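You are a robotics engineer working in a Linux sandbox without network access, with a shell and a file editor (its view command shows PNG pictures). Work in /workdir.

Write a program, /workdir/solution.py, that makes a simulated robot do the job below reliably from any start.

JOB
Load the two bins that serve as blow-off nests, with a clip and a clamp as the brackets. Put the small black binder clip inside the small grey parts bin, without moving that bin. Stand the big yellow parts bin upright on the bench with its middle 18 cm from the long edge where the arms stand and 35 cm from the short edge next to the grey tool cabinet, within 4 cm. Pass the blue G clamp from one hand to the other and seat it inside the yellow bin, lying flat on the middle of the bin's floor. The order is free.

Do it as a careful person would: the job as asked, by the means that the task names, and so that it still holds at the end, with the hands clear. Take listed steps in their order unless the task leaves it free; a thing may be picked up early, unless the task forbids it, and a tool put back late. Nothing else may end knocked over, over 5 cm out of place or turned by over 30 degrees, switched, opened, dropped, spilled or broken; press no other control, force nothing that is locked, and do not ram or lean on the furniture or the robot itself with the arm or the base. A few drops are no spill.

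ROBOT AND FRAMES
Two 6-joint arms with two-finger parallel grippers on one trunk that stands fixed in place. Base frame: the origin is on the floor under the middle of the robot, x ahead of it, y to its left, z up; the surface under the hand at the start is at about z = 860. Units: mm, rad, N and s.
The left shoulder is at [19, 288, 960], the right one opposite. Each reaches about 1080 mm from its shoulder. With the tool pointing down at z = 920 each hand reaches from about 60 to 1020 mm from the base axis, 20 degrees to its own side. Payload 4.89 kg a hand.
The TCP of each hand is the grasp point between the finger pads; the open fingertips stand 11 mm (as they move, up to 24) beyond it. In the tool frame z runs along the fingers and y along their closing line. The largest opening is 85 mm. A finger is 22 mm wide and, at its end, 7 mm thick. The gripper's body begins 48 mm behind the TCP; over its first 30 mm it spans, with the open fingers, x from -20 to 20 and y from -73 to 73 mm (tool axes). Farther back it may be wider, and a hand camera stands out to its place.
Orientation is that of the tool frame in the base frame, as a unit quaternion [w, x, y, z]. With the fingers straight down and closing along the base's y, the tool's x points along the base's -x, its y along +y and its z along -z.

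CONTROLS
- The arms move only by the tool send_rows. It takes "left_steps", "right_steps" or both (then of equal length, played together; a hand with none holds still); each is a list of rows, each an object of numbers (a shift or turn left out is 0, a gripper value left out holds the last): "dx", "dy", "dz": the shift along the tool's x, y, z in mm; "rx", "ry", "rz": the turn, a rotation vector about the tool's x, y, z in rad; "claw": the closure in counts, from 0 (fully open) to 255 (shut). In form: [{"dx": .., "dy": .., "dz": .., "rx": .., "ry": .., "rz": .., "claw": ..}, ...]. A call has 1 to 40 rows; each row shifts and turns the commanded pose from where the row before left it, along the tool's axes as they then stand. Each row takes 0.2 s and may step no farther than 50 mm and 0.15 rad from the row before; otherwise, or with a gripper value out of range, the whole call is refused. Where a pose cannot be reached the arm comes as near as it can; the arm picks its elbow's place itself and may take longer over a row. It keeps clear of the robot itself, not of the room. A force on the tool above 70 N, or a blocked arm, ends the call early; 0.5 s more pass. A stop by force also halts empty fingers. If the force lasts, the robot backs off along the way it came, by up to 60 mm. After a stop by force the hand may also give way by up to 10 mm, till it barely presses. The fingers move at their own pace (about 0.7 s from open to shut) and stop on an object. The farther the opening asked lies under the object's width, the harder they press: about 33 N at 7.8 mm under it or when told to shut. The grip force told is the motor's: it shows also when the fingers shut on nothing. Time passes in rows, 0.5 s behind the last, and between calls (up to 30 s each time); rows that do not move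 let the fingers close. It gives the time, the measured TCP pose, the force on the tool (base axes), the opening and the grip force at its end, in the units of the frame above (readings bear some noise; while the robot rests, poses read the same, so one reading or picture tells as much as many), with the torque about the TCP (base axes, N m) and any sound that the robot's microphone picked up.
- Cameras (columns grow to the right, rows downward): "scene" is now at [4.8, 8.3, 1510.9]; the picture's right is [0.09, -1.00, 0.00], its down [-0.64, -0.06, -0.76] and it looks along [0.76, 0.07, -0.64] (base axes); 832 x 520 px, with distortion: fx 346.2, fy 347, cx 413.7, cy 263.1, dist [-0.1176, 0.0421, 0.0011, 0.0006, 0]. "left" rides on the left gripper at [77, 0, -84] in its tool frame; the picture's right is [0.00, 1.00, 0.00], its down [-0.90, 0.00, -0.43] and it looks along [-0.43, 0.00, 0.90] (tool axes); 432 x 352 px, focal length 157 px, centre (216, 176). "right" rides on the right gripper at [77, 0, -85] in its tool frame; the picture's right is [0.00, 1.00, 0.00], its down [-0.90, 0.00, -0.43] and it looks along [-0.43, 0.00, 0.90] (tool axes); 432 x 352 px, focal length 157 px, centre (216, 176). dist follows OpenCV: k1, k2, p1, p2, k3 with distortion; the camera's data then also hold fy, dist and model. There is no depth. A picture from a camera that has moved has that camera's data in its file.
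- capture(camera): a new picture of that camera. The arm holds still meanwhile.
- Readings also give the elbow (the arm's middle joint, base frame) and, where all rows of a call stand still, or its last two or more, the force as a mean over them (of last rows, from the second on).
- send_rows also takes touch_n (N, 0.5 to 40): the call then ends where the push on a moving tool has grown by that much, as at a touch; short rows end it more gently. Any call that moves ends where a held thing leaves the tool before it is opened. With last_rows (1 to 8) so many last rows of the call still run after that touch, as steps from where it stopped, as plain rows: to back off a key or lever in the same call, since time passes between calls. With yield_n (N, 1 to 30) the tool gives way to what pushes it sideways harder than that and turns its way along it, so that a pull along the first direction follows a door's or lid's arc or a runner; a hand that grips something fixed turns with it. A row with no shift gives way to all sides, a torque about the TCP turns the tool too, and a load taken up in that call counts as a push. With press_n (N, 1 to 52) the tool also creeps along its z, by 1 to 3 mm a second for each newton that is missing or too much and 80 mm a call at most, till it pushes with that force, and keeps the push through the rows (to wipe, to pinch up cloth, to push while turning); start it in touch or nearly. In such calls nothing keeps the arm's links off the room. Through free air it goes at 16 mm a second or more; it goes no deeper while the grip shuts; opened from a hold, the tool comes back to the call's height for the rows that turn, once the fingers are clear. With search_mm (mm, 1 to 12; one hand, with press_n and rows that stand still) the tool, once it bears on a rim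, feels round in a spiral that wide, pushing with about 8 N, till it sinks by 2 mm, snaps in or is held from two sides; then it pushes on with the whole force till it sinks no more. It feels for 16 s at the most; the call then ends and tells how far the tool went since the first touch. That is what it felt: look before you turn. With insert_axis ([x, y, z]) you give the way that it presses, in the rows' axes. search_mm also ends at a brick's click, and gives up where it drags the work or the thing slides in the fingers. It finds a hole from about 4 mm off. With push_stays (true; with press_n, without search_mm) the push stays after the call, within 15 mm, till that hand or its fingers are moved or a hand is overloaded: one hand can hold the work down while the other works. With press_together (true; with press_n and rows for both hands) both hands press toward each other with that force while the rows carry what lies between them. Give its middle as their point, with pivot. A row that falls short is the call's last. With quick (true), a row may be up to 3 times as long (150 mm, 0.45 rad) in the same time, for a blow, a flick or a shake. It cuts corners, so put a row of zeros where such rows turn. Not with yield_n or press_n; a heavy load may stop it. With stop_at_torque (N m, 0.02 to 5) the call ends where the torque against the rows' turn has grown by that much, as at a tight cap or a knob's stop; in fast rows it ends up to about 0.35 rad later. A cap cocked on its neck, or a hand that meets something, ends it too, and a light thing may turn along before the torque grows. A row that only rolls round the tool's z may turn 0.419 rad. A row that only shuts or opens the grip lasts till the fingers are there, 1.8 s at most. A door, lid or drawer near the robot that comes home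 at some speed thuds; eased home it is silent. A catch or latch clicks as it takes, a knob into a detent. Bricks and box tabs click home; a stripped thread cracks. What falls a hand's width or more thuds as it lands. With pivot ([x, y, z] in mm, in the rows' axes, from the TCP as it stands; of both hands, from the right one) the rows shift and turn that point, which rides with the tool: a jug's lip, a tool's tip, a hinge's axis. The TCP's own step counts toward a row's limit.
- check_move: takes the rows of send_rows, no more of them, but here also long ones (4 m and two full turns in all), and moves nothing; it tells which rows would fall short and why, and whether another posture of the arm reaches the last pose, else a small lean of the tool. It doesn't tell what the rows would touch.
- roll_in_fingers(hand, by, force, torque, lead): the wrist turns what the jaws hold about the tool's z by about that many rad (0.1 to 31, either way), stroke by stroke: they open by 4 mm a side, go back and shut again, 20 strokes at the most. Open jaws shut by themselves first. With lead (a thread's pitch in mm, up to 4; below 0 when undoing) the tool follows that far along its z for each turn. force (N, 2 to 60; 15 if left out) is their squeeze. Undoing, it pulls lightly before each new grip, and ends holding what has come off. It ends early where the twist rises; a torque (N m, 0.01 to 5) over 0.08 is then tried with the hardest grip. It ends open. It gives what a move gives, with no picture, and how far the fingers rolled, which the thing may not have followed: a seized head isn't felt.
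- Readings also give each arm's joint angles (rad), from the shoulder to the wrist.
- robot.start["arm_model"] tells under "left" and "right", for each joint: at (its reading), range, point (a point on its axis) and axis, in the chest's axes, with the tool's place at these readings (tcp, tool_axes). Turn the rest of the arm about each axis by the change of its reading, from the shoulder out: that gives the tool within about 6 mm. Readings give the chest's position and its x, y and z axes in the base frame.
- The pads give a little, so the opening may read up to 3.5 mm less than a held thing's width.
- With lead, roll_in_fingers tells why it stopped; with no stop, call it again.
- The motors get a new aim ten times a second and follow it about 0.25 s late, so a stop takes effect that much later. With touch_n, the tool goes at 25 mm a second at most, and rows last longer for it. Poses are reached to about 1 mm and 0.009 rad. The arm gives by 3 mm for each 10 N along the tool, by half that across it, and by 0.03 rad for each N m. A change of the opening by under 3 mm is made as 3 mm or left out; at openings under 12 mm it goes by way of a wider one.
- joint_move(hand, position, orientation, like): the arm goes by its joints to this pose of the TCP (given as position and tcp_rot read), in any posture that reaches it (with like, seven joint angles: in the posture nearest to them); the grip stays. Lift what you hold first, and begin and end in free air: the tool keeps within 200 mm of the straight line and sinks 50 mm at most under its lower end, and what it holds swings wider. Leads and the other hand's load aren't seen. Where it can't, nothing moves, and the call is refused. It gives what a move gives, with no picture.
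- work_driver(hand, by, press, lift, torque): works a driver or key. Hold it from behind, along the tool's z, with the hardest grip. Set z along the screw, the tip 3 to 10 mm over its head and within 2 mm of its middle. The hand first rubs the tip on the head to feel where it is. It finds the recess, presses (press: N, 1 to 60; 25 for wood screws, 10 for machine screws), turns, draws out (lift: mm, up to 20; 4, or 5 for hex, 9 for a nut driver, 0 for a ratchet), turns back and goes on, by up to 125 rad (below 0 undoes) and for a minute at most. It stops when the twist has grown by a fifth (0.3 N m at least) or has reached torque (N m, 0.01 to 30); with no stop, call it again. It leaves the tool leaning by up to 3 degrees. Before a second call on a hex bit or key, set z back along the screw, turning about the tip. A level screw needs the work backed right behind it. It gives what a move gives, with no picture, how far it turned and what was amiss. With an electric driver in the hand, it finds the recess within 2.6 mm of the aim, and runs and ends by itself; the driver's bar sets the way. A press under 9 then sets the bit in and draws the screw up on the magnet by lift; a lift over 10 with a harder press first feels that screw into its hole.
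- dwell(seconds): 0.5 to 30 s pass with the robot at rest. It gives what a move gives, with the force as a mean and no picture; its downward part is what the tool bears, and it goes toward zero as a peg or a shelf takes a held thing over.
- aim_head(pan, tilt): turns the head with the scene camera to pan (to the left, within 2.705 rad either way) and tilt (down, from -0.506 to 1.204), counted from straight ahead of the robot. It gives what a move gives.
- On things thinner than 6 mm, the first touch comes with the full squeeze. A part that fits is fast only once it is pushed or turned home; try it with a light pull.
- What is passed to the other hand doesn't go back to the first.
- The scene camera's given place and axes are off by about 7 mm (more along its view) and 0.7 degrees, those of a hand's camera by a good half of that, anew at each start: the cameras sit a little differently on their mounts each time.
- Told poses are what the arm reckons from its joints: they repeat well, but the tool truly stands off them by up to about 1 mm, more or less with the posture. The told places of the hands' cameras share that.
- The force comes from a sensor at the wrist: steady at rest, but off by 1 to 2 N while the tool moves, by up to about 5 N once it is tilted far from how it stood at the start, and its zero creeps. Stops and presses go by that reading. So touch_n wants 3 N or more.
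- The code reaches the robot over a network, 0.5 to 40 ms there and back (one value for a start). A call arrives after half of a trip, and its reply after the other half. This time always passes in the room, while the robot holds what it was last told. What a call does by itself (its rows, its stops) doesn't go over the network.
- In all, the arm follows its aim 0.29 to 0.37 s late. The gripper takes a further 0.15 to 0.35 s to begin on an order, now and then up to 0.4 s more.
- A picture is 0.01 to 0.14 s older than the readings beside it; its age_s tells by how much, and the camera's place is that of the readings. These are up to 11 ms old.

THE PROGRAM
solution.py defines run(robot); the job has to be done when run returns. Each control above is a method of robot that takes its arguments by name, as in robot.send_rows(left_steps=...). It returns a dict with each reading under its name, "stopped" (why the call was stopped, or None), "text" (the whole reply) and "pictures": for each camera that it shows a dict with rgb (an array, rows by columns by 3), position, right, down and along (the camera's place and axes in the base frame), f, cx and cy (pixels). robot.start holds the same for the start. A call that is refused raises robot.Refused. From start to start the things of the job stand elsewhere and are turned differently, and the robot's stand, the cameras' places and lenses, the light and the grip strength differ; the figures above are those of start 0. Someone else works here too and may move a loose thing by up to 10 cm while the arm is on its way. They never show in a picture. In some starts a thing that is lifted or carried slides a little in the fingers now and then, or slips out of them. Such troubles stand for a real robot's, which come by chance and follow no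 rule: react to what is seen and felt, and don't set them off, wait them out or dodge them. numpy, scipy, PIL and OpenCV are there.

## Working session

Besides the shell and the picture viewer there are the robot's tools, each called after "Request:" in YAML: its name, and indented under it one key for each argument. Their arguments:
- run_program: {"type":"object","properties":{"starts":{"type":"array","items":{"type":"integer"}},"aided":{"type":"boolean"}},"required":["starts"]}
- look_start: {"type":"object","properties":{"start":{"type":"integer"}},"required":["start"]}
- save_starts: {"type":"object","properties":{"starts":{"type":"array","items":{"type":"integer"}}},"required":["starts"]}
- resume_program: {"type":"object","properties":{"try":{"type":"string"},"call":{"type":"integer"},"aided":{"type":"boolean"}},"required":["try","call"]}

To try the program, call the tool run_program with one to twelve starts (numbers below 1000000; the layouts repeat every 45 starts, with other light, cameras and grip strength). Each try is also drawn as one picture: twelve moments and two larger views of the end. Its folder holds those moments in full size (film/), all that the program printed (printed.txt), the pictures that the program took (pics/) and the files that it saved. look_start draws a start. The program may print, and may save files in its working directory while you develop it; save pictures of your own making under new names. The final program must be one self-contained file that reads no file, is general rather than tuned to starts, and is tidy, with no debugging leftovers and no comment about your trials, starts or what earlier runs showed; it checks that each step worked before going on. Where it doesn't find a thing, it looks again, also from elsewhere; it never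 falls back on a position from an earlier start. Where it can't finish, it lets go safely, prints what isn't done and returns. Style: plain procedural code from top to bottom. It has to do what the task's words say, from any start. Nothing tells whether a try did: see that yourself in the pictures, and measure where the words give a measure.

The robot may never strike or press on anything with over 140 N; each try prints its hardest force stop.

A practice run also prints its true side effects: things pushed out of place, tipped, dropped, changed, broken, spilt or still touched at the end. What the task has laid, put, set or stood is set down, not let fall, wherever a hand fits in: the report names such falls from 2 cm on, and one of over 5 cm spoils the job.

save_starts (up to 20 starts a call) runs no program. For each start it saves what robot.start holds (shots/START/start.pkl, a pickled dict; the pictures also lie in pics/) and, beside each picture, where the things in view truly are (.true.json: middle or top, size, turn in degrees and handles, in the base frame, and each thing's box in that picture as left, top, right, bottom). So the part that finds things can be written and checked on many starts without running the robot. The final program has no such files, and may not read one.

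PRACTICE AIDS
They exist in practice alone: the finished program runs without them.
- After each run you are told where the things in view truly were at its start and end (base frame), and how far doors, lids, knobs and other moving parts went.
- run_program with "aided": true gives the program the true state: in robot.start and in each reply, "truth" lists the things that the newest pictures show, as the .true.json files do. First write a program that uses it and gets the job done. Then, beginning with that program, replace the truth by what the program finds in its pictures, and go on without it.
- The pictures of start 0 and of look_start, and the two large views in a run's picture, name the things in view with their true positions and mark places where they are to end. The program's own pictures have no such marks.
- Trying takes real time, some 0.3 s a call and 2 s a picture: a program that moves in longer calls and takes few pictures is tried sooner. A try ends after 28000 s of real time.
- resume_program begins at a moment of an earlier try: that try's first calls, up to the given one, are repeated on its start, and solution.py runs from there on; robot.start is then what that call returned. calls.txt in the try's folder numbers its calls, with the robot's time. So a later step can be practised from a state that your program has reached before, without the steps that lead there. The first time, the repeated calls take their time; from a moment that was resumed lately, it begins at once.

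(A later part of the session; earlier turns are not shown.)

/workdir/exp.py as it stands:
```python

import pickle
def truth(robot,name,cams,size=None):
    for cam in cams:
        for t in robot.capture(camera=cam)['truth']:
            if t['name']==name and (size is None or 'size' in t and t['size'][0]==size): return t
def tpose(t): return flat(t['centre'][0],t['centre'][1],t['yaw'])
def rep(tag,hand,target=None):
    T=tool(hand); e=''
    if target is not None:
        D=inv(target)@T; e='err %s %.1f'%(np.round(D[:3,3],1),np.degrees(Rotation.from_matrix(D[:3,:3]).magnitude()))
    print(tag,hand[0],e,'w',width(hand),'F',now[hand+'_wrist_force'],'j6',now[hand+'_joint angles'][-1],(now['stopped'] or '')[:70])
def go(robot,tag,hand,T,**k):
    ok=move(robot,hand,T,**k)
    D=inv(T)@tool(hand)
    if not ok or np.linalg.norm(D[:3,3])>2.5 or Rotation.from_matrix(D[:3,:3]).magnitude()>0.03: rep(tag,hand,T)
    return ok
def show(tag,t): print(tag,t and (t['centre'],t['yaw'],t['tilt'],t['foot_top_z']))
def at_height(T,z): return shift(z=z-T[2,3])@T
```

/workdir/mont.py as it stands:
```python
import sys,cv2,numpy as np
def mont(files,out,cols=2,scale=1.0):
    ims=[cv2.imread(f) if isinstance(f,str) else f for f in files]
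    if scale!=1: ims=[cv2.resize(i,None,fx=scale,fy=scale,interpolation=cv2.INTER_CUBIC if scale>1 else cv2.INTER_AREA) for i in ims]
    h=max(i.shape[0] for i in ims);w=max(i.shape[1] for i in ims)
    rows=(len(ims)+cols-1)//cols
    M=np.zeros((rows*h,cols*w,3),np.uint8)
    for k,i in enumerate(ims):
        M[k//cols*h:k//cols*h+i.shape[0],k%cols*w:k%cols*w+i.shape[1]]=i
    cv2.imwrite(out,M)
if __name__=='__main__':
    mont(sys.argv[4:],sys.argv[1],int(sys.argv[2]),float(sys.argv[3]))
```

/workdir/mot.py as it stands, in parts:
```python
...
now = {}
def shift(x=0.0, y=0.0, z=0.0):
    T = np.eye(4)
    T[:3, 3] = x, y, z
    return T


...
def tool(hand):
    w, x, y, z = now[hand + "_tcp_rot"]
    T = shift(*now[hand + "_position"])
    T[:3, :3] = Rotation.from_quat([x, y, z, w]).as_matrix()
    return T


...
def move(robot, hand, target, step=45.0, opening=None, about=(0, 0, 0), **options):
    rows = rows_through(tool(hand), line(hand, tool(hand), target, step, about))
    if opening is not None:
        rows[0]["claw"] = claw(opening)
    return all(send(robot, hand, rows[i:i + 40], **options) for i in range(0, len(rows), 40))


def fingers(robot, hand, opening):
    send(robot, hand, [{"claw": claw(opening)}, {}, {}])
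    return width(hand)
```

Request:
run_program:
  starts: [0,2,3,5,7,8]
  aided: true

```text
start 0: the program ran to its end; ended at 161 s after 97 calls; force stops 0; side effects: none; picture: runs/008_start0/film.png
truly, at the start (base frame, mm): binder clip middle [398.0, 11.0, 868.0], turned -105.0 degrees; parts bin middle [825.0, -263.0, 897.0], turned 0.0 degrees; parts bin middle [466.0, -171.0, 922.0], turned -169.0 degrees; workbench front strip top [460.0, 500.0, 860.0], turned -90.0 degrees; g clamp middle [476.0, 394.0, 873.0], turned -35.0 degrees; small hex key middle [642.0, 119.0, 861.0], turned -75.0 degrees; blue disc right wing middle [645.0, 148.0, 861.0], turned to -0.0 degrees (shut 0.0, open 50.0); blue scoring disc middle [651.0, 181.0, 861.0], turned -50.0 degrees; blue disc right tip middle [669.0, 140.0, 861.0], turned to -0.0 degrees (shut 0.0, open 50.0); blue disc left wing middle [685.0, 181.0, 861.0], turned to -0.0 degrees (shut 0.0, open 50.0); blue disc left tip middle [689.0, 156.0, 861.0], turned to -0.0 degrees (shut 0.0, open 50.0)
truly, at the end (base frame, mm): binder clip middle [764.0, -199.0, 885.0], turned -89.0 degrees; parts bin middle [825.0, -262.0, 897.0], turned 0.0 degrees; parts bin middle [509.0, 2.0, 923.0], turned 0.0 degrees; workbench front strip top [460.0, 500.0, 860.0], turned -90.0 degrees; g clamp middle [504.0, 5.0, 877.0], turned -90.0 degrees; small hex key middle [642.0, 119.0, 861.0], turned -75.0 degrees; blue disc right wing middle [645.0, 148.0, 861.0], turned to -0.0 degrees (shut 0.0, open 50.0); yellow disc left tip middle [630.0, -84.0, 861.0], turned to -0.0 degrees (shut 0.0, open 50.0); tommy bar middle [695.0, 30.0, 863.0], turned 8.0 degrees; blue disc right tip middle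 [669.0, 140.0, 861.0], turned to -0.0 degrees (shut 0.0, open 50.0); yellow disc right tip middle [655.0, -75.0, 861.0], turned to -0.0 degrees (shut 0.0, open 50.0); yellow disc left wing middle [626.0, -109.0, 861.0], turned to -0.0 degrees (shut 0.0, open 50.0); blue scoring disc middle [651.0, 181.0, 861.0], turned -50.0 degrees; blue disc left tip middle [689.0, 156.0, 861.0], turned to -0.0 degrees (shut 0.0, open 50.0); yellow disc right wing middle [674.0, -91.0, 861.0], turned to -0.0 degrees (shut 0.0, open 50.0); yellow scoring disc middle [657.0, -120.0, 861.0], turned 110.0 degrees
truly, parts that move: blue disc right wing turns from 0 (shut) to 50 (open) degrees: -0 at the start, -0 to -0 on the way, -0 at the end; blue disc right tip turns from 0 (shut) to 50 (open) degrees: -0 at the start, -0 to -0 on the way, -0 at the end; blue disc left wing turns from 0 (shut) to 50 (open) degrees: -0 at the start, -0 to -0 on the way, -0 at the end; blue disc left tip turns from 0 (shut) to 50 (open) degrees: -0 at the start, -0 to -0 on the way, -0 at the end; hand wheel turns from 0 (shut) to 360 (open) degrees: -0 at the start, -0 to -0 on the way, -0 at the end; right anvil wheel turns from 0 (shut) to 360 (open) degrees: -0 at the start, -0 to -0 on the way, -0 at the end; yellow disc left tip turns from 0 (shut) to 50 (open) degrees: -0 at the start, -0 to -0 on the way, -0 at the end; yellow disc right tip turns from 0 (shut) to 50 (open) degrees: -0 at the start, -0 to -0 on the way, -0 at the end
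carry r err [76.3 51.6  0.8] 2.8 w 0.0 F [-0.4, -0.3, 0.1] j6 0.147 stopped in row 16 (right hand): the held thing left the tool; the comm
clip over OFF [ -65.   70. -146.] 1 97
clip in OFF [-65.  70.  14.] 1 97
seat r err [-1.1  0.1 -1.2] 0.2 w 20.9 F [-1.3, -0.5, -3.5] j6 -1.143 stopped in row 11 (right hand): the force on the tool changed by as mu
seated ([502.0, 5.0, 880.0], -90.0, 8, [860.0, 900.0])
final [-5.  3. 17.] -90.0 0

start 2: the program ran to its end; ended at 170 s after 97 calls; force stops 0; side effects: none; picture: runs/008_start2/film.png
truly, at the start (base frame, mm): binder clip middle [455.0, 168.0, 868.0], turned -66.0 degrees; parts bin middle [730.0, -202.0, 897.0], turned -31.0 degrees; parts bin middle [474.0, -38.0, 922.0], turned 5.0 degrees; workbench front strip top [510.0, 550.0, 860.0], turned -90.0 degrees; g clamp middle [483.0, 424.0, 873.0], turned 133.0 degrees
truly, at the end (base frame, mm): binder clip middle [723.0, -205.0, 875.0], turned 59.0 degrees; parts bin middle [730.0, -202.0, 897.0], turned -31.0 degrees; parts bin middle [559.0, 49.0, 923.0], turned 0.0 degrees; workbench front strip top [510.0, 550.0, 860.0], turned -90.0 degrees; g clamp middle [557.0, 51.0, 877.0], turned -90.0 degrees; yellow disc left tip middle [680.0, -34.0, 861.0], turned to -0.0 degrees (shut 0.0, open 50.0); blue disc right wing middle [696.0, 198.0, 861.0], turned to -0.0 degrees (shut 0.0, open 50.0); tommy bar middle [745.0, 80.0, 863.0], turned 8.0 degrees; yellow disc right tip middle [705.0, -25.0, 861.0], turned to -0.0 degrees (shut 0.0, open 50.0); yellow disc left wing middle [676.0, -59.0, 861.0], turned to -0.0 degrees (shut 0.0, open 50.0); blue disc right tip middle [719.0, 190.0, 861.0], turned to -0.0 degrees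 (shut 0.0, open 50.0); blue scoring disc middle [701.0, 231.0, 861.0], turned -50.0 degrees; yellow disc right wing middle [724.0, -41.0, 861.0], turned to -0.0 degrees (shut 0.0, open 50.0); blue disc left tip middle [739.0, 206.0, 861.0], turned to -0.0 degrees (shut 0.0, open 50.0); yellow scoring disc middle [707.0, -70.0, 861.0], turned 110.0 degrees; blue disc left wing middle [735.0, 231.0, 861.0], turned to -0.0 degrees (shut 0.0, open 50.0)
truly, parts that move: blue disc right wing turns from 0 (shut) to 50 (open) degrees: -0 at the start, -0 to -0 on the way, -0 at the end; blue disc right tip turns from 0 (shut) to 50 (open) degrees: -0 at the start, -0 to -0 on the way, -0 at the end; blue disc left wing turns from 0 (shut) to 50 (open) degrees: -0 at the start, -0 to -0 on the way, -0 at the end; blue disc left tip turns from 0 (shut) to 50 (open) degrees: -0 at the start, -0 to -0 on the way, -0 at the end; yellow disc left tip turns from 0 (shut) to 50 (open) degrees: -0 at the start, -0 to -0 on the way, -0 at the end; yellow disc right tip turns from 0 (shut) to 50 (open) degrees: -0 at the start, -0 to -0 on the way, -0 at the end; yellow disc left wing turns from 0 (shut) to 50 (open) degrees: -0 at the start, -0 to -0 on the way, -0 at the end; yellow disc right wing turns from 0 (shut) to 50 (open) degrees: -0 at the start, -0 to -0 on the way, -0 at the end
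lower r err [-0.2  0.4 -6.6] 0.4 w 31.8 F [-0.3, -0.1, 2.0] j6 0.641 stopped in row 21 (right hand): the force on the tool changed by as mu
clip in OFF [-0.  0.  4.] 0 6
seat r err [ 0.5 -0.1  2.2] 0.8 w 20.6 F [-0.3, 2.0, -2.8] j6 -1.108 stopped in row 13 (right hand): the force on the tool changed by as mu
seated ([555.0, 51.0, 880.0], -91.0, 3, [862.0, 898.0])
final [-2.  2. 17.] -90.0 0

start 3: the program ran to its end; ended at 168 s after 97 calls; force stops 0; side effects: none; picture: runs/008_start3/film.png
truly, at the start (base frame, mm): binder clip middle [341.0, 134.0, 868.0], turned -66.0 degrees; parts bin middle [735.0, -233.0, 897.0], turned 161.0 degrees; parts bin middle [370.0, -211.0, 922.0], turned -12.0 degrees; workbench front strip top [410.0, 500.0, 860.0], turned -90.0 degrees; g clamp middle [382.0, 425.0, 873.0], turned 96.0 degrees; yellow disc left wing middle [576.0, -109.0, 861.0], turned to -0.0 degrees (shut 0.0, open 50.0); yellow disc left tip middle [580.0, -84.0, 861.0], turned to -0.0 degrees (shut 0.0, open 50.0); yellow scoring disc middle [607.0, -120.0, 861.0], turned 110.0 degrees; yellow disc right tip middle [605.0, -75.0, 861.0], turned to -0.0 degrees (shut 0.0, open 50.0); yellow disc right wing middle [624.0, -91.0, 861.0], turned to -0.0 degrees (shut 0.0, open 50.0)
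truly, at the end (base frame, mm): parts bin middle [735.0, -233.0, 897.0], turned 161.0 degrees; parts bin middle [459.0, 0.0, 923.0], turned 0.0 degrees; workbench front strip top [410.0, 500.0, 860.0], turned -90.0 degrees; g clamp middle [454.0, 0.0, 877.0], turned -89.0 degrees; small hex key middle [592.0, 119.0, 861.0], turned -75.0 degrees; yellow disc left tip middle [580.0, -84.0, 861.0], turned to -0.0 degrees (shut 0.0, open 50.0); blue disc right wing middle [595.0, 148.0, 861.0], turned to -0.0 degrees (shut 0.0, open 50.0); tommy bar middle [645.0, 30.0, 863.0], turned 8.0 degrees; yellow disc right tip middle [605.0, -75.0, 861.0], turned to -0.0 degrees (shut 0.0, open 50.0); blue disc right tip middle [619.0, 140.0, 861.0], turned to -0.0 degrees (shut 0.0, open 50.0); yellow disc left wing middle [576.0, -109.0, 861.0], turned to -0.0 degrees (shut 0.0, open 50.0); blue scoring disc middle [601.0, 181.0, 861.0], turned -50.0 degrees; plain shaft middle [750.0, 500.0, 912.0], turned to -0.0 degrees (shut 0.0, open 360.0); grooved roller middle [750.0, 491.0, 912.0], turned to -0.0 degrees (shut 0.0, open 360.0); roller sleeve middle [750.0, 491.0, 912.0], slid to 0.0 (shut 0.0, open 55.0); yellow disc right wing middle [624.0, -91.0, 861.0], turned to -0.0 degrees (shut 0.0, open 50.0)
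truly, parts that move: yellow disc left wing turns from 0 (shut) to 50 (open) degrees: -0 at the start, -0 to -0 on the way, -0 at the end; yellow disc left tip turns from 0 (shut) to 50 (open) degrees: -0 at the start, -0 to -0 on the way, -0 at the end; yellow disc right tip turns from 0 (shut) to 50 (open) degrees: -0 at the start, -0 to -0 on the way, -0 at the end; yellow disc right wing turns from 0 (shut) to 50 (open) degrees: -0 at the start, -0 to -0 on the way, -0 at the end; blue disc right wing turns from 0 (shut) to 50 (open) degrees: -0 at the start, -0 to -0 on the way, -0 at the end; blue disc left wing turns from 0 (shut) to 50 (open) degrees: -0 at the start, -0 to -0 on the way, -0 at the end; blue disc right tip turns from 0 (shut) to 50 (open) degrees: -0 at the start, -0 to -0 on the way, -0 at the end; blue disc left tip turns from 0 (shut) to 50 (open) degrees: -0 at the start, -0 to -0 on the way, -0 at the end
lower r err [ 1.4 -0.3 -8.9] 0.3 w 31.8 F [0.2, -0.2, 2.6] j6 0.428 stopped in row 20 (right hand): the force on the tool changed by as mu
clip in OFF [ 0. -0.  4.] 0 6
carry l err [-16.1   9.5  -5.7] 24.3 w 25.9 F [-1.5, 0.5, 13.0] j6 1.012 stopped in row 29 (left hand): the held thing left the tool; the comma
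set l err [-15.5   8.1 -27. ] 23.7 w 0.0 F [-0.6, 0.2, 0.9] j6 1.023 stopped in row 4 (left hand): the force on the tool changed by as much
staged OFF [16.  2.  0.] -37 0
seat r err [ 0.5 -0.1  1.1] 0.3 w 20.6 F [0.8, -2.2, -4.3] j6 -1.112 stopped in row 12 (right hand): the force on the tool changed by as mu
seated ([452.0, 0.0, 880.0], -90.0, 6, [861.0, 899.0])
final [-5.  0. 17.] -89.0 0

start 5: the program ran to its end; ended at 163 s after 97 calls; force stops 0; side effects: none; picture: runs/008_start5/film.png
truly, at the start (base frame, mm): binder clip middle [559.0, 0.0, 868.0], turned 44.0 degrees; parts bin middle [672.0, -255.0, 897.0], turned 161.0 degrees; parts bin middle [468.0, -234.0, 922.0], turned 159.0 degrees; workbench front strip top [510.0, 500.0, 860.0], turned -90.0 degrees; g clamp middle [517.0, 273.0, 873.0], turned -20.0 degrees
truly, at the end (base frame, mm): parts bin middle [672.0, -255.0, 897.0], turned 161.0 degrees; parts bin middle [559.0, -1.0, 923.0], turned 0.0 degrees; workbench front strip top [510.0, 500.0, 860.0], turned -90.0 degrees; g clamp middle [554.0, 1.0, 877.0], turned -90.0 degrees; yellow disc left tip middle [680.0, -84.0, 861.0], turned to -0.0 degrees (shut 0.0, open 50.0); blue disc right wing middle [695.0, 149.0, 861.0], turned to -0.0 degrees (shut 0.0, open 50.0); tommy bar middle [745.0, 30.0, 863.0], turned 8.0 degrees; yellow disc right tip middle [705.0, -75.0, 861.0], turned to -0.0 degrees (shut 0.0, open 50.0); yellow disc left wing middle [676.0, -109.0, 861.0], turned to -0.0 degrees (shut 0.0, open 50.0); blue disc right tip middle [719.0, 140.0, 861.0], turned to -0.0 degrees (shut 0.0, open 50.0); blue scoring disc middle [701.0, 182.0, 861.0], turned -50.0 degrees; yellow disc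 right wing middle [724.0, -91.0, 861.0], turned to -0.0 degrees (shut 0.0, open 50.0); blue disc left tip middle [739.0, 156.0, 861.0], turned to -0.0 degrees (shut 0.0, open 50.0); yellow scoring disc middle [707.0, -120.0, 861.0], turned 110.0 degrees; blue disc left wing middle [735.0, 181.0, 861.0], turned to -0.0 degrees (shut 0.0, open 50.0); hand wheel middle [918.0, 225.0, 982.0], turned to -0.0 degrees (shut 0.0, open 360.0)
truly, parts that move: blue disc right wing turns from 0 (shut) to 50 (open) degrees: -0 at the start, -0 to -0 on the way, -0 at the end; blue disc right tip turns from 0 (shut) to 50 (open) degrees: -0 at the start, -0 to -0 on the way, -0 at the end; blue disc left wing turns from 0 (shut) to 50 (open) degrees: -0 at the start, -0 to -0 on the way, -0 at the end; blue disc left tip turns from 0 (shut) to 50 (open) degrees: -0 at the start, -0 to -0 on the way, -0 at the end; yellow disc left tip turns from 0 (shut) to 50 (open) degrees: -0 at the start, -0 to -0 on the way, -0 at the end; hand wheel turns from 0 (shut) to 360 (open) degrees: -0 at the start, -0 to -0 on the way, -0 at the end; yellow disc right tip turns from 0 (shut) to 50 (open) degrees: -0 at the start, -0 to -0 on the way, -0 at the end; right anvil wheel turns from 0 (shut) to 360 (open) degrees: -0 at the start, -0 to -0 on the way, -0 at the end
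lower r err [-0.1 -0.  -7. ] 0.4 w 32.0 F [-0.4, -0.2, 1.5] j6 0.382 stopped in row 21 (right hand): the force on the tool changed by as mu
clip in OFF [-1. -2.  6.] 0 12
seat r err [-0.2 -0.7 -0. ] 0.4 w 20.9 F [0.0, -0.4, -4.1] j6 -1.182 stopped in row 12 (right hand): the force on the tool changed by as mu
seated ([552.0, 1.0, 881.0], -90.0, 7, [861.0, 900.0])
final [-5.  2. 17.] -90.0 0

start 7: the program ran to its end; ended at 172 s after 103 calls; force stops 0; side effects: none; picture: runs/008_start7/film.png
truly, at the start (base frame, mm): binder clip middle [478.0, 162.0, 868.0], turned -151.0 degrees; parts bin middle [875.0, -213.0, 897.0], turned 0.0 degrees; parts bin middle [535.0, -126.0, 922.0], turned 36.0 degrees; workbench front strip top [510.0, 550.0, 860.0], turned -90.0 degrees; g clamp middle [500.0, 463.0, 873.0], turned 43.0 degrees
truly, at the end (base frame, mm): parts bin middle [875.0, -213.0, 897.0], turned 0.0 degrees; parts bin middle [560.0, 49.0, 923.0], turned 0.0 degrees; workbench front strip top [510.0, 550.0, 860.0], turned -90.0 degrees; g clamp middle [555.0, 49.0, 877.0], turned -90.0 degrees; small hex key middle [692.0, 169.0, 861.0], turned -75.0 degrees; yellow disc left tip middle [680.0, -34.0, 861.0], turned to -0.0 degrees (shut 0.0, open 50.0); blue disc right wing middle [696.0, 198.0, 861.0], turned to -0.0 degrees (shut 0.0, open 50.0); tommy bar middle [745.0, 80.0, 863.0], turned 8.0 degrees; yellow disc right tip middle [705.0, -25.0, 861.0], turned to -0.0 degrees (shut 0.0, open 50.0); blue disc right tip middle [719.0, 190.0, 861.0], turned to -0.0 degrees (shut 0.0, open 50.0); yellow disc left wing middle [676.0, -59.0, 861.0], turned to -0.0 degrees (shut 0.0, open 50.0); blue scoring disc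 middle [701.0, 231.0, 861.0], turned -50.0 degrees; yellow disc right wing middle [724.0, -41.0, 861.0], turned to -0.0 degrees (shut 0.0, open 50.0); blue disc left tip middle [739.0, 206.0, 861.0], turned to -0.0 degrees (shut 0.0, open 50.0); yellow scoring disc middle [707.0, -70.0, 861.0], turned 110.0 degrees; blue disc left wing middle [735.0, 231.0, 861.0], turned to -0.0 degrees (shut 0.0, open 50.0)
truly, parts that move: blue disc right wing turns from 0 (shut) to 50 (open) degrees: -0 at the start, -0 to -0 on the way, -0 at the end; blue disc right tip turns from 0 (shut) to 50 (open) degrees: -0 at the start, -0 to -0 on the way, -0 at the end; blue disc left wing turns from 0 (shut) to 50 (open) degrees: -0 at the start, -0 to -0 on the way, -0 at the end; blue disc left tip turns from 0 (shut) to 50 (open) degrees: -0 at the start, -0 to -0 on the way, -0 at the end; yellow disc right tip turns from 0 (shut) to 50 (open) degrees: -0 at the start, -0 to -0 on the way, -0 at the end; yellow disc right wing turns from 0 (shut) to 50 (open) degrees: -0 at the start, -0 to -0 on the way, -0 at the end; hand wheel turns from 0 (shut) to 360 (open) degrees: -0 at the start, -0 to -0 on the way, -0 at the end; yellow disc left tip turns from 0 (shut) to 50 (open) degrees: -0 at the start, -0 to -0 on the way, -0 at the end
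clip OFF [ 91. -21.   0.] -28 0
lower r err [-0.3  0.2 -6.8] 0.4 w 32.0 F [-0.4, -0.1, 1.5] j6 0.082 stopped in row 21 (right hand): the force on the tool changed by as mu
clip in OFF [1. 2. 6.] 2 12
seat r err [ 0.4 -0.1  1.8] 0.2 w 20.8 F [-1.0, 0.6, -2.7] j6 -1.112 stopped in row 14 (right hand): the force on the tool changed by as mu
seated ([552.0, 49.0, 880.0], -90.0, 8, [860.0, 900.0])
final [-5.  0. 17.] -90.0 0

start 8: the program ran to its end; ended at 166 s after 97 calls; force stops 0; side effects: none; picture: runs/008_start8/film.png
truly, at the start (base frame, mm): binder clip middle [509.0, 76.0, 868.0], turned 5.0 degrees; parts bin middle [903.0, -229.0, 897.0], turned 91.0 degrees; parts bin middle [474.0, -177.0, 922.0], turned 135.0 degrees; workbench front strip top [460.0, 450.0, 860.0], turned -90.0 degrees; g clamp middle [494.0, 379.0, 873.0], turned 28.0 degrees; yellow disc left wing middle [626.0, -159.0, 861.0], turned to -0.0 degrees (shut 0.0, open 50.0); yellow disc left tip middle [630.0, -134.0, 861.0], turned to -0.0 degrees (shut 0.0, open 50.0); yellow scoring disc middle [657.0, -170.0, 861.0], turned 110.0 degrees; yellow disc right tip middle [655.0, -125.0, 861.0], turned to -0.0 degrees (shut 0.0, open 50.0); yellow disc right wing middle [674.0, -141.0, 861.0], turned to -0.0 degrees (shut 0.0, open 50.0); small hex key middle [642.0, 69.0, 861.0], turned -75.0 degrees; blue disc right wing middle [645.0, 98.0, 861.0], turned to -0.0 degrees (shut 0.0, open 50.0); blue scoring disc middle [651.0, 131.0, 861.0], turned -50.0 degrees; blue disc right tip middle [669.0, 90.0, 861.0], turned to -0.0 degrees (shut 0.0, open 50.0); blue disc left wing middle [685.0, 131.0, 861.0], turned to -0.0 degrees (shut 0.0, open 50.0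); blue disc left tip middle [689.0, 106.0, 861.0], turned to -0.0 degrees (shut 0.0, open 50.0)
truly, at the end (base frame, mm): binder clip middle [509.0, 113.0, 868.0], turned 38.0 degrees; parts bin middle [883.0, -230.0, 897.0], turned 91.0 degrees; parts bin middle [511.0, -50.0, 923.0], turned 0.0 degrees; workbench front strip top [460.0, 450.0, 860.0], turned -90.0 degrees; g clamp middle [506.0, -50.0, 877.0], turned -90.0 degrees; small hex key middle [642.0, 69.0, 861.0], turned -75.0 degrees; yellow disc left tip middle [630.0, -134.0, 861.0], turned to -0.0 degrees (shut 0.0, open 50.0); blue disc right wing middle [645.0, 98.0, 861.0], turned to -0.0 degrees (shut 0.0, open 50.0); tommy bar middle [695.0, -20.0, 863.0], turned 8.0 degrees; yellow disc right tip middle [655.0, -125.0, 861.0], turned to -0.0 degrees (shut 0.0, open 50.0); blue disc right tip middle [669.0, 90.0, 861.0], turned to -0.0 degrees (shut 0.0, open 50.0); yellow disc left wing middle [626.0, -159.0, 861.0], turned to -0.0 degrees (shut 0.0, open 50.0); blue scoring disc middle [651.0, 131.0, 861.0], turned -50.0 degrees; yellow disc right wing middle [674.0, -141.0, 861.0], turned to -0.0 degrees (shut 0.0, open 50.0); blue disc left tip middle [689.0, 106.0, 861.0], turned to -0.0 degrees (shut 0.0, open 50.0); yellow scoring disc middle [657.0, -170.0, 861.0], turned 110.0 degrees
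truly, parts that move: yellow disc left wing turns from 0 (shut) to 50 (open) degrees: -0 at the start, -0 to -0 on the way, -0 at the end; yellow disc left tip turns from 0 (shut) to 50 (open) degrees: -0 at the start, -0 to -0 on the way, -0 at the end; yellow disc right tip turns from 0 (shut) to 50 (open) degrees: -0 at the start, -0 to -0 on the way, -0 at the end; yellow disc right wing turns from 0 (shut) to 50 (open) degrees: -0 at the start, -0 to -0 on the way, -0 at the end; blue disc right wing turns from 0 (shut) to 50 (open) degrees: -0 at the start, -0 to -0 on the way, -0 at the end; blue disc right tip turns from 0 (shut) to 50 (open) degrees: -0 at the start, -0 to -0 on the way, -0 at the end; blue disc left wing turns from 0 (shut) to 50 (open) degrees: -0 at the start, -0 to -0 on the way, -0 at the end; blue disc left tip turns from 0 (shut) to 50 (open) degrees: -0 at the start, -0 to -0 on the way, -0 at the end
over r err [-0.2 -1.4  2.8] 0.3 w 55.1 F [-0.1, 0.0, 0.4] j6 2.096 
lift r err [-0.  -0.2  0.3] 0.5 w 0.0 F [0.3, 0.4, -0.4] j6 2.091 stopped in row 9 (right hand): the held thing left the tool; the comma
clip up OFF [   0.   37. -160.] 33 0
carry r err [ 6.5 -9.7  0.5] 0.4 w 0.0 F [0.5, 0.1, -0.1] j6 1.614 
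clip over OFF [-400.  338. -162.] 37 0
up r err [ 0.2 -1.5 18.1] 0.2 w 42.2 F [0.3, 0.7, 0.1] j6 1.606 
clip in OFF [-400.  338.   -2.] 37 0
grey OFF [-20.  -1.   0.] 0 0
set l err [ 0.3  0.2 -3.2] 0.2 w 75.1 F [0.6, 1.0, -3.2] j6 -1.546 stopped in row 8 (left hand): the force on the tool changed by as much
seat r err [-0.7 -0.3 -0.8] 0.1 w 20.7 F [1.5, 0.3, -3.9] j6 -1.237 stopped in row 11 (right hand): the force on the tool changed by as mu
seated ([504.0, -50.0, 881.0], -90.0, 7, [862.0, 901.0])
final [-5.  0. 17.] -90.0 0
```

```bash
cd /workdir
cat > sh.py <<'E'
import pickle,cv2,sys,numpy as np
from mont import mont
def load(run,s): return pickle.load(open(f'runs/{run}_start{s}/D.pkl','rb'))
def pick(run,s,tag,name=None): return [p for p in load(run,s) if p['tag']==tag and name in(None,p['name'])]
def bgr(p): return p['rgb'][:,:,::-1].copy()
E
python3 - <<'E'
from sh import *
L=[bgr(p) for s,t in ((0,'grey'),(0,'clip in'),(8,'grey'),(8,'clip in'),(5,'grey'),(5,'clip in')) for p in pick('008',s,t)]
mont(L,'v/m1.png',3,1.2)
for p in pick('008',0,'clip in'): print([t for t in p['truth'] if 'clip' in t['name']])
E
grep -n "left the tool" runs/008_start0/calls.txt | head -3; head -c 600 runs/008_start0/calls.txt
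```

```text
[{'name': 'binder clip', 'centre': [764.0, -199.0, 885.0], 'size': [32.0, 53.0, 17.0], 'yaw': -89.0, 'tilt': 97, 'foot_top_z': [858.0, 912.0]}]
1 1.9 s send_rows
2 1.9 s capture
3 4.3 s send_rows
4 4.4 s capture
5 7.4 s send_rows
6 7.4 s capture
7 12.9 s send_rows
8 12.9 s capture
9 16.6 s send_rows
10 19.2 s send_rows
11 19.2 s capture
12 21.9 s send_rows
13 21.9 s capture
14 24.7 s send_rows
15 24.8 s capture
16 27.4 s send_rows
17 27.4 s capture
18 30.1 s send_rows
19 30.1 s capture
20 33.0 s send_rows
21 34.6 s send_rows
22 34.6 s capture
23 38.4 s send_rows
24 38.4 s capture
25 41.3 s send_rows
26 42.9 s send_rows
27 45.3 s send_rows
28 45.4 s capture
29 49.2 s send_rows
30 49.2 s capture
31 51.4 s send_rows
32 51.5 s capture
33 
```

View /workdir/v/m1.png

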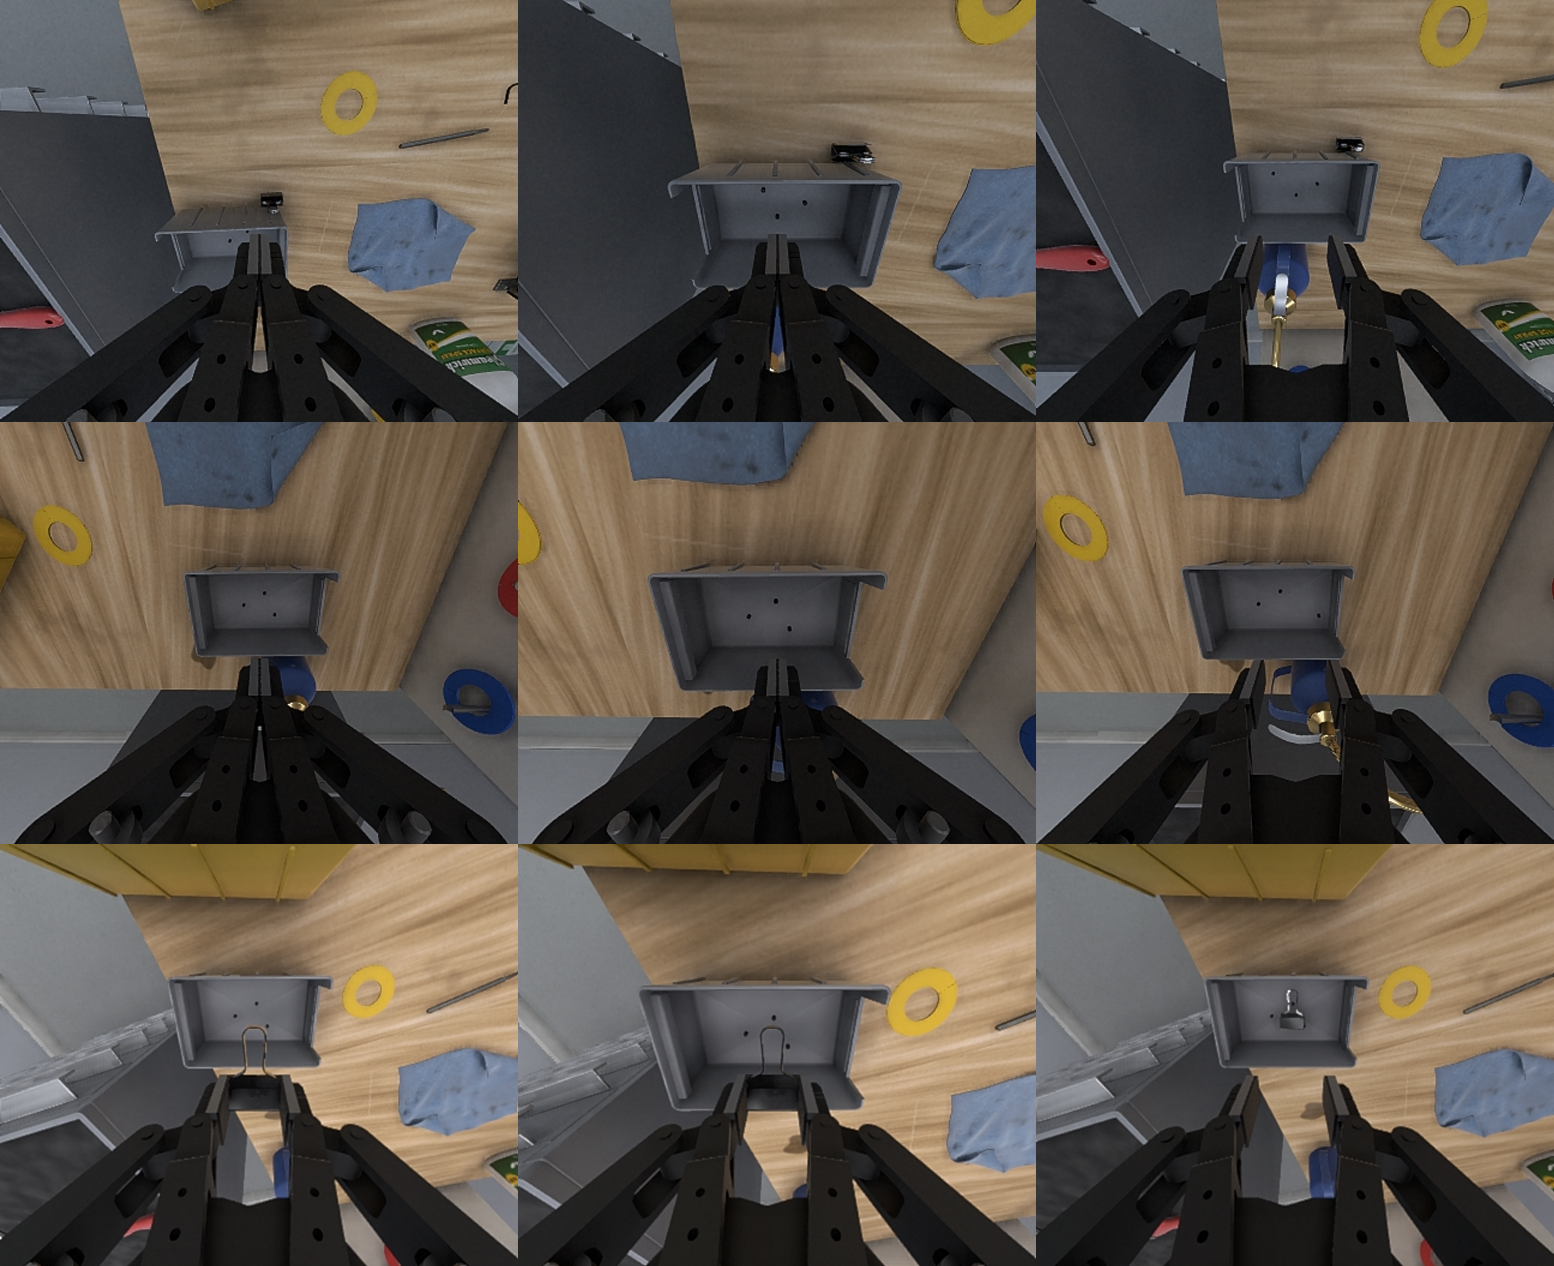

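```bash
cd /workdir; python3 - <<'E'
import pickle,numpy as np
st=pickle.load(open('shots/0/start.pkl','rb'))
for h in('left','right'):
    m=st['arm_model'][h]; print(h,{k:v for k,v in m.items() if k!='joints'} if isinstance(m,dict) else '')
    for j in (m['joints'] if isinstance(m,dict) and 'joints' in m else m): print('  ',j)
print(st['arm_model'].keys())
E
```

```text
left {'at': [0.2988, -0.08901, 0.0, 1.44793, 1.35944, 1.57045, 0.29863], 'range': [[-2.96706, 2.96706], [-1.65806, 1.95477], [0.0, 0.0], [0.03491, 2.86234], [-1.15192, 4.76475], [-2.96706, 2.96706], [-3.05433, 3.05433]], 'point': [[60.0, 420.0, 0.0], [19.4, 288.1, 0.0], [19.4, 288.1, 0.0], [21.8, 424.4, 423.3], [388.1, 311.6, 505.8], [350.7, 190.3, 505.8], [446.3, 160.8, 405.8]], 'axis': [[0.0, 0.0, -1.0], [0.2943, 0.9557, 0.0], [0.0, 0.0, 0.0], [0.2943, 0.9557, 0.0], [-0.2943, -0.9557, 0.0], [0.9557, -0.2943, 0.0005], [-0.0003, 0.0005, 1.0]], 'slides': [False, False, False, False, False, False, False], 'tcp': [446.4, 160.7, 263.8], 'tool_axes': [[-1.0, 0.0001, -0.0003], [0.0001, 1.0, -0.0005], [0.0003, -0.0005, -1.0]]}
   at
   range
   point
   axis
   slides
   tcp
   tool_axes
right {'at': [0.20089, -0.1597, 0.0, 1.383, 1.22278, 1.57115, 0.20228], 'range': [[-2.96706, 2.96706], [-1.65806, 1.95477], [0.0, 0.0], [0.03491, 2.86234], [-1.15192, 4.76475], [-2.96706, 2.96706], [-3.05433, 3.05433]], 'point': [[60.0, -420.0, 0.0], [32.5, -284.8, 0.0], [32.5, -284.8, 0.0], [-7.6, -426.6, 419.6], [353.5, -353.1, 553.1], [328.2, -228.6, 553.1], [426.1, -208.7, 453.1]], 'axis': [[0.0, 0.0, 1.0], [-0.1996, 0.9799, 0.0], [0.0, 0.0, 0.0], [-0.1996, 0.9799, 0.0], [0.1996, -0.9799, 0.0], [-0.9799, -0.1996, 0.0005], [-0.0005, -0.0004, -1.0]], 'slides': [False, False, False, False, False, False, False], 'tcp': [426.1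, -208.8, 311.0], 'tool_axes': [[-1.0, 0.0013, 0.0005], [0.0013, 1.0, -0.0004], [-0.0005, -0.0004, -1.0]]}
   at
   range
   point
   axis
   slides
   tcp
   tool_axes
dict_keys(['left', 'right'])
```

View /workdir/runs/008_start8/film.png

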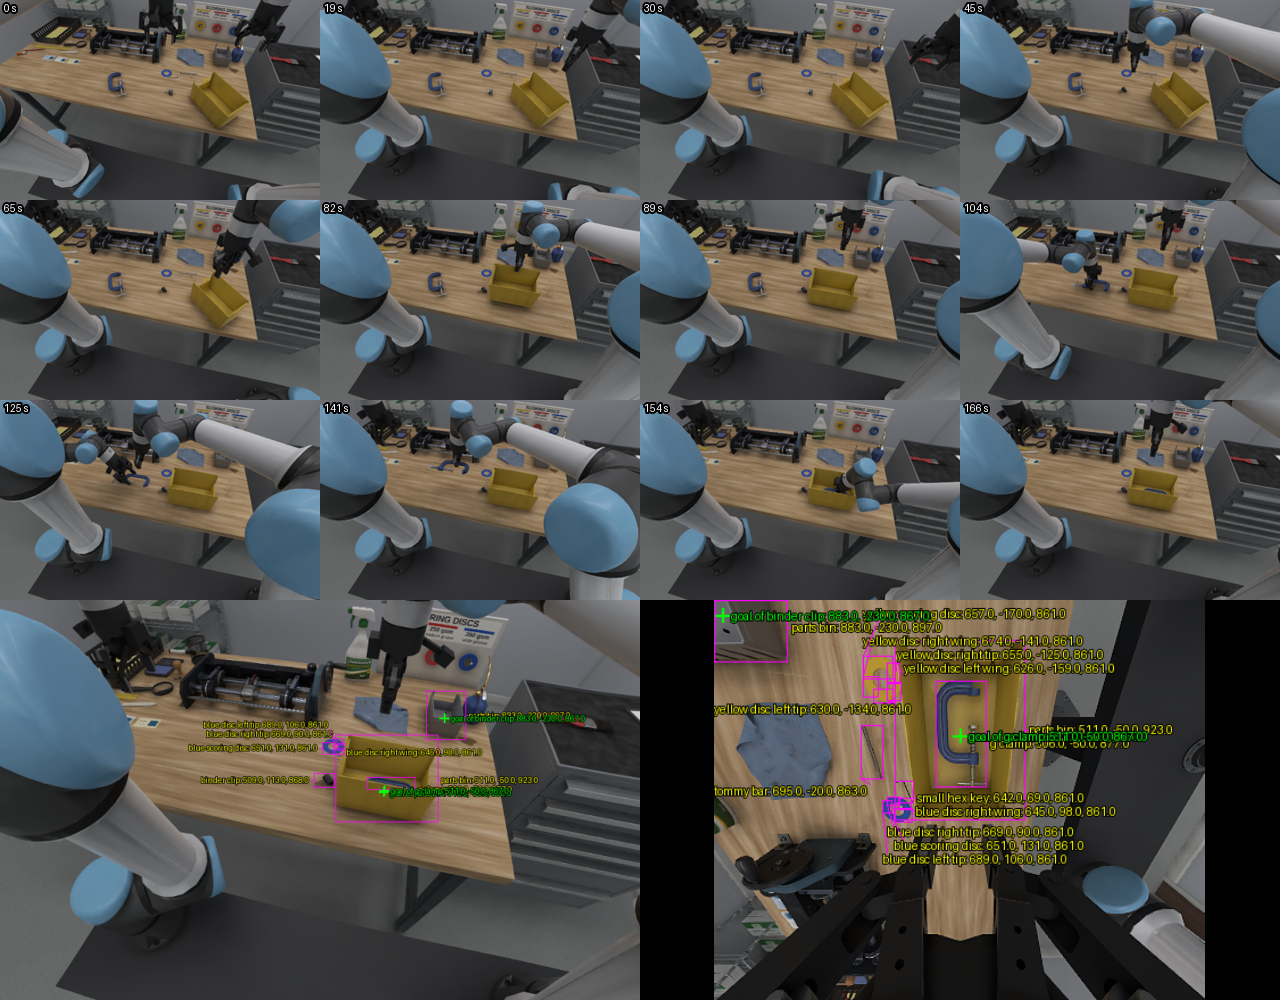

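```bash
cd /workdir; sed -n 23,38p runs/008_start8/calls.txt | tr '\n' ';'; python3 - <<'E'
from sh import *
for p in load('008',8):
    t=[t for t in p['truth'] if t['name']=='parts bin' and t['size'][0]==100]
    if t and p['tag'] in('grey','clip in'): print(p['tag'],t[0]['centre'],np.round(p['tools']['right'][:3,3]))
E
cat > e3.py <<'E'
def run(robot):
    now.update(robot.start)
    T=tool('right'); print(np.round(T[:3,3]))
    def g(): 
        t=truth(robot,'parts bin',['right'],100); print(np.round(tool('right')[:3,3]),t and t['centre'],now['right_wrist_force'],now['right_joint angles'][3])
    g()
    move(robot,'right',shift(z=-45)@T,step=5,touch_n=5); g()
    move(robot,'right',shift(z=-90)@T,step=5,touch_n=5); g()
    fingers(robot,'right',42); g()
    move(robot,'right',shift(z=70)@T,step=20); g()
E
cat mot.py exp.py e3.py > solution.py
```

```text
23 38.4 s send_rows;24 38.4 s capture;25 41.0 s send_rows;26 43.0 s send_rows;27 45.4 s send_rows;28 45.4 s capture;29 49.8 s send_rows;30 49.8 s capture;31 51.6 s send_rows;32 51.7 s capture;33 56.5 s send_rows;34 58.3 s send_rows;35 60.9 s send_rows;36 60.9 s capture;37 65.5 s send_rows;38 65.5 s capture;grey [903.0, -229.0, 897.0] [ 899. -235. 1047.]
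grey [903.0, -229.0, 897.0] [ 910. -242.  978.]
clip in [883.0, -230.0, 897.0] [ 908. -241. 1030.]
```

Request:
resume_program:
  try: "runs/008_start8"
  call: 31
  aided: true

```text
start 8: the program ran to its end; ended at 62 s after 9 calls; force stops 0; side effects: none; picture: runs/009_start8/film.png
truly, at the start (base frame, mm): binder clip middle [509.0, 76.0, 868.0], turned 5.0 degrees; parts bin middle [903.0, -229.0, 897.0], turned 91.0 degrees; parts bin middle [474.0, -177.0, 922.0], turned 135.0 degrees; workbench front strip top [460.0, 450.0, 860.0], turned -90.0 degrees; g clamp middle [494.0, 379.0, 873.0], turned 28.0 degrees; yellow disc left wing middle [626.0, -159.0, 861.0], turned to -0.0 degrees (shut 0.0, open 50.0); yellow disc left tip middle [630.0, -134.0, 861.0], turned to -0.0 degrees (shut 0.0, open 50.0); yellow scoring disc middle [657.0, -170.0, 861.0], turned 110.0 degrees; yellow disc right tip middle [655.0, -125.0, 861.0], turned to -0.0 degrees (shut 0.0, open 50.0); yellow disc right wing middle [674.0, -141.0, 861.0], turned to -0.0 degrees (shut 0.0, open 50.0); small hex key middle [642.0, 69.0, 861.0], turned -75.0 degrees; blue disc right wing middle [645.0, 98.0, 861.0], turned to -0.0 degrees (shut 0.0, open 50.0); blue scoring disc middle [651.0, 131.0, 861.0], turned -50.0 degrees; blue disc right tip middle [669.0, 90.0, 861.0], turned to -0.0 degrees (shut 0.0, open 50.0); blue disc left wing middle [685.0, 131.0, 861.0], turned to -0.0 degrees (shut 0.0, open 50.0); blue disc left tip middle [689.0, 106.0, 861.0], turned to -0.0 degrees (shut 0.0, open 50.0)
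truly, at the end (base frame, mm): binder clip middle [509.0, 113.0, 868.0], turned 38.0 degrees; parts bin middle [902.0, -229.0, 897.0], turned 91.0 degrees; parts bin middle [474.0, -177.0, 922.0], turned 135.0 degrees; workbench front strip top [460.0, 450.0, 860.0], turned -90.0 degrees; g clamp middle [494.0, 379.0, 873.0], turned 28.0 degrees; oil can middle [970.0, -340.0, 953.0], turned 175.0 degrees; spare red disc left wing middle [1142.0, -205.0, 979.0], turned to -0.0 degrees (shut 0.0, open 50.0); spare blue scoring disc middle [1142.0, -305.0, 993.0], turned -90.0 degrees; spare red scoring disc middle [1142.0, -175.0, 993.0], turned -90.0 degrees; spare blue disc right wing middle [1142.0, -286.0, 966.0], turned to -0.0 degrees (shut 0.0, open 50.0); spare red disc left tip middle [1142.0, -198.0, 954.0], turned to -0.0 degrees (shut 0.0, open 50.0); spare blue disc right tip middle [1142.0, -304.0, 948.0], turned to -0.0 degrees (shut 0.0, open 50.0); spare blue disc left wing middle [1142.0, -335.0, 979.0], turned to -0.0 degrees (shut 0.0, open 50.0); spare red disc right tip middle [1142.0, -174.0, 948.0], turned to -0.0 degrees (shut 0.0, open 50.0); spare red disc right wing middle [1142.0, -156.0, 966.0], turned to -0.0 degrees (shut 0.0, open 50.0); spare blue disc left tip middle [1142.0, -328.0, 954.0], turned to -0.0 degrees (shut 0.0, open 50.0)
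truly, parts that move: yellow disc left wing turns from 0 (shut) to 50 (open) degrees: -0 at the start, -0 to -0 on the way, -0 at the end; yellow disc left tip turns from 0 (shut) to 50 (open) degrees: -0 at the start, -0 to -0 on the way, -0 at the end; yellow disc right tip turns from 0 (shut) to 50 (open) degrees: -0 at the start, -0 to -0 on the way, -0 at the end; yellow disc right wing turns from 0 (shut) to 50 (open) degrees: -0 at the start, -0 to -0 on the way, -0 at the end; blue disc right wing turns from 0 (shut) to 50 (open) degrees: -0 at the start, -0 to -0 on the way, -0 at the end; blue disc right tip turns from 0 (shut) to 50 (open) degrees: -0 at the start, -0 to -0 on the way, -0 at the end; blue disc left wing turns from 0 (shut) to 50 (open) degrees: -0 at the start, -0 to -0 on the way, -0 at the end; blue disc left tip turns from 0 (shut) to 50 (open) degrees: -0 at the start, -0 to -0 on the way, -0 at the end
[ 910. -242.  978.]
[ 910. -242.  978.] [903.0, -229.0, 897.0] [0.0, 0.6, 0.2] 0.403
[ 910. -242.  933.] [903.0, -229.0, 897.0] [-0.1, 0.5, 0.0] 0.541
[ 909. -241.  888.] [903.0, -229.0, 897.0] [-0.4, 0.7, 1.0] 0.639
[ 909. -241.  888.] [902.0, -229.0, 897.0] [0.3, 0.2, -0.2] 0.641
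[ 908. -242. 1030.] [902.0, -229.0, 897.0] [0.2, 0.6, -0.2] 0.024
```

```bash
cd /workdir
python3 - <<'E'
import pickle,numpy as np,cv2,os
from mont import mont
rows=[]
for s in range(30):
    if s==14: continue
    st=pickle.load(open(f'shots/{s}/start.pkl','rb'))
    o=[]
    for c in('scene','left','right'):
        f=cv2.GaussianBlur(st['pictures'][c]['rgb'].astype(np.float32),(0,0),1)
        r,g,b=f[...,0],f[...,1],f[...,2]
        m=(r>b*1.12)&(r>35)&(b>.36*r)
        ref=np.median(f[m],0); u=np.log(b[m]/r[m])
        o.append('%s %.2f %.2f sat%.2f'%(ref.astype(int),np.median(u),np.percentile(u,95)-np.percentile(u,5),(r[m]>250).mean()))
    print(s,' | '.join(o))
E
```

```text
0 [151 130 100] -0.39 0.40 sat0.00 | [124 105  83] -0.38 0.42 sat0.00 | [143 124  97] -0.36 0.53 sat0.00
1 [124 107  82] -0.40 0.23 sat0.00 | [142 122  93] -0.41 0.42 sat0.00 | [153 142 113] -0.28 0.56 sat0.00
2 [144 129 102] -0.32 0.72 sat0.00 | [185 155 117] -0.42 0.71 sat0.00 | [155 135 103] -0.38 0.60 sat0.00
3 [129 116  95] -0.29 0.67 sat0.00 | [138 126 103] -0.27 0.66 sat0.00 | [142 126  98] -0.34 0.58 sat0.00
4 [153 129  97] -0.44 0.35 sat0.00 | [159 134 101] -0.43 0.28 sat0.00 | [155 136 104] -0.37 0.63 sat0.00
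5 [153 126  99] -0.41 0.35 sat0.00 | [160 133 102] -0.43 0.46 sat0.00 | [190 159 119] -0.42 0.66 sat0.00
6 [151 124  93] -0.47 0.39 sat0.00 | [147 124  95] -0.43 0.38 sat0.00 | [153 132 101] -0.39 0.67 sat0.00
7 [140 120  90] -0.42 0.43 sat0.00 | [252 225 162] -0.39 0.45 sat0.61 | [134 116  85] -0.42 0.69 sat0.00
8 [148 118  88] -0.52 0.48 sat0.00 | [145 118  86] -0.50 0.32 sat0.00 | [126 104  78] -0.45 0.65 sat0.00
9 [143 128  99] -0.35 0.39 sat0.00 | [138 119  89] -0.42 0.30 sat0.00 | [161 142 109] -0.37 0.60 sat0.00
10 [140 116  84] -0.50 0.42 sat0.00 | [147 123  89] -0.48 0.37 sat0.00 | [175 144 100] -0.53 0.75 sat0.00
11 [179 152 114] -0.43 0.71 sat0.00 | [191 163 119] -0.45 0.38 sat0.00 | [148 135 103] -0.43 0.73 sat0.00
12 [151 124  95] -0.44 0.67 sat0.00 | [144 124  97] -0.37 0.58 sat0.00 | [151 123  93] -0.46 0.67 sat0.00
13 [143 119  88] -0.47 0.37 sat0.00 | [143 128 103] -0.31 0.31 sat0.00 | [138 119  90] -0.40 0.66 sat0.00
15 [129 106  83] -0.29 0.54 sat0.01 | [146 124  91] -0.46 0.32 sat0.00 | [158 133  97] -0.46 0.68 sat0.00
16 [146 121  91] -0.46 0.39 sat0.00 | [136 117  90] -0.40 0.26 sat0.00 | [165 133 101] -0.47 0.71 sat0.00
17 [144 126  99] -0.35 0.66 sat0.00 | [131 117  94] -0.31 0.61 sat0.00 | [160 138 106] -0.39 0.59 sat0.00
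18 [124 106  85] -0.35 0.64 sat0.00 | [122 104  81] -0.39 0.28 sat0.00 | [144 125  99] -0.35 0.55 sat0.00
19 [165 140 107] -0.41 0.36 sat0.00 | [146 121  92] -0.45 0.30 sat0.00 | [143 123  91] -0.42 0.61 sat0.00
20 [167 138 100] -0.50 0.43 sat0.00 | [148 125  94] -0.44 0.36 sat0.00 | [183 164 124] -0.36 0.59 sat0.00
21 [151 120  90] -0.52 0.47 sat0.00 | [157 130  97] -0.47 0.36 sat0.00 | [124 107  81] -0.39 0.59 sat0.00
22 [144 126  96] -0.39 0.30 sat0.00 | [162 141 110] -0.37 0.42 sat0.00 | [179 146 108] -0.48 0.68 sat0.00
23 [154 130  98] -0.43 0.37 sat0.00 | [139 118  89] -0.43 0.31 sat0.00 | [143 121  91] -0.43 0.71 sat0.00
24 [156 140 108] -0.36 0.29 sat0.00 | [164 144 111] -0.37 0.58 sat0.00 | [170 145 108] -0.43 0.69 sat0.00
25 [142 125  91] -0.41 0.50 sat0.00 | [161 131  93] -0.52 0.48 sat0.00 | [173 147 101] -0.50 0.74 sat0.00
26 [169 139 103] -0.48 0.39 sat0.00 | [175 145 108] -0.46 0.35 sat0.00 | [145 119  88] -0.48 0.70 sat0.00
27 [142 124  91] -0.42 0.47 sat0.00 | [146 130  99] -0.37 0.23 sat0.00 | [142 120  88] -0.46 0.70 sat0.00
28 [152 125  94] -0.46 0.38 sat0.00 | [151 134 101] -0.39 0.39 sat0.00 | [144 120  89] -0.46 0.68 sat0.00
29 [171 142 106] -0.46 0.39 sat0.00 | [172 142 103] -0.50 0.35 sat0.00 | [158 131  93] -0.51 0.69 sat0.00
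```

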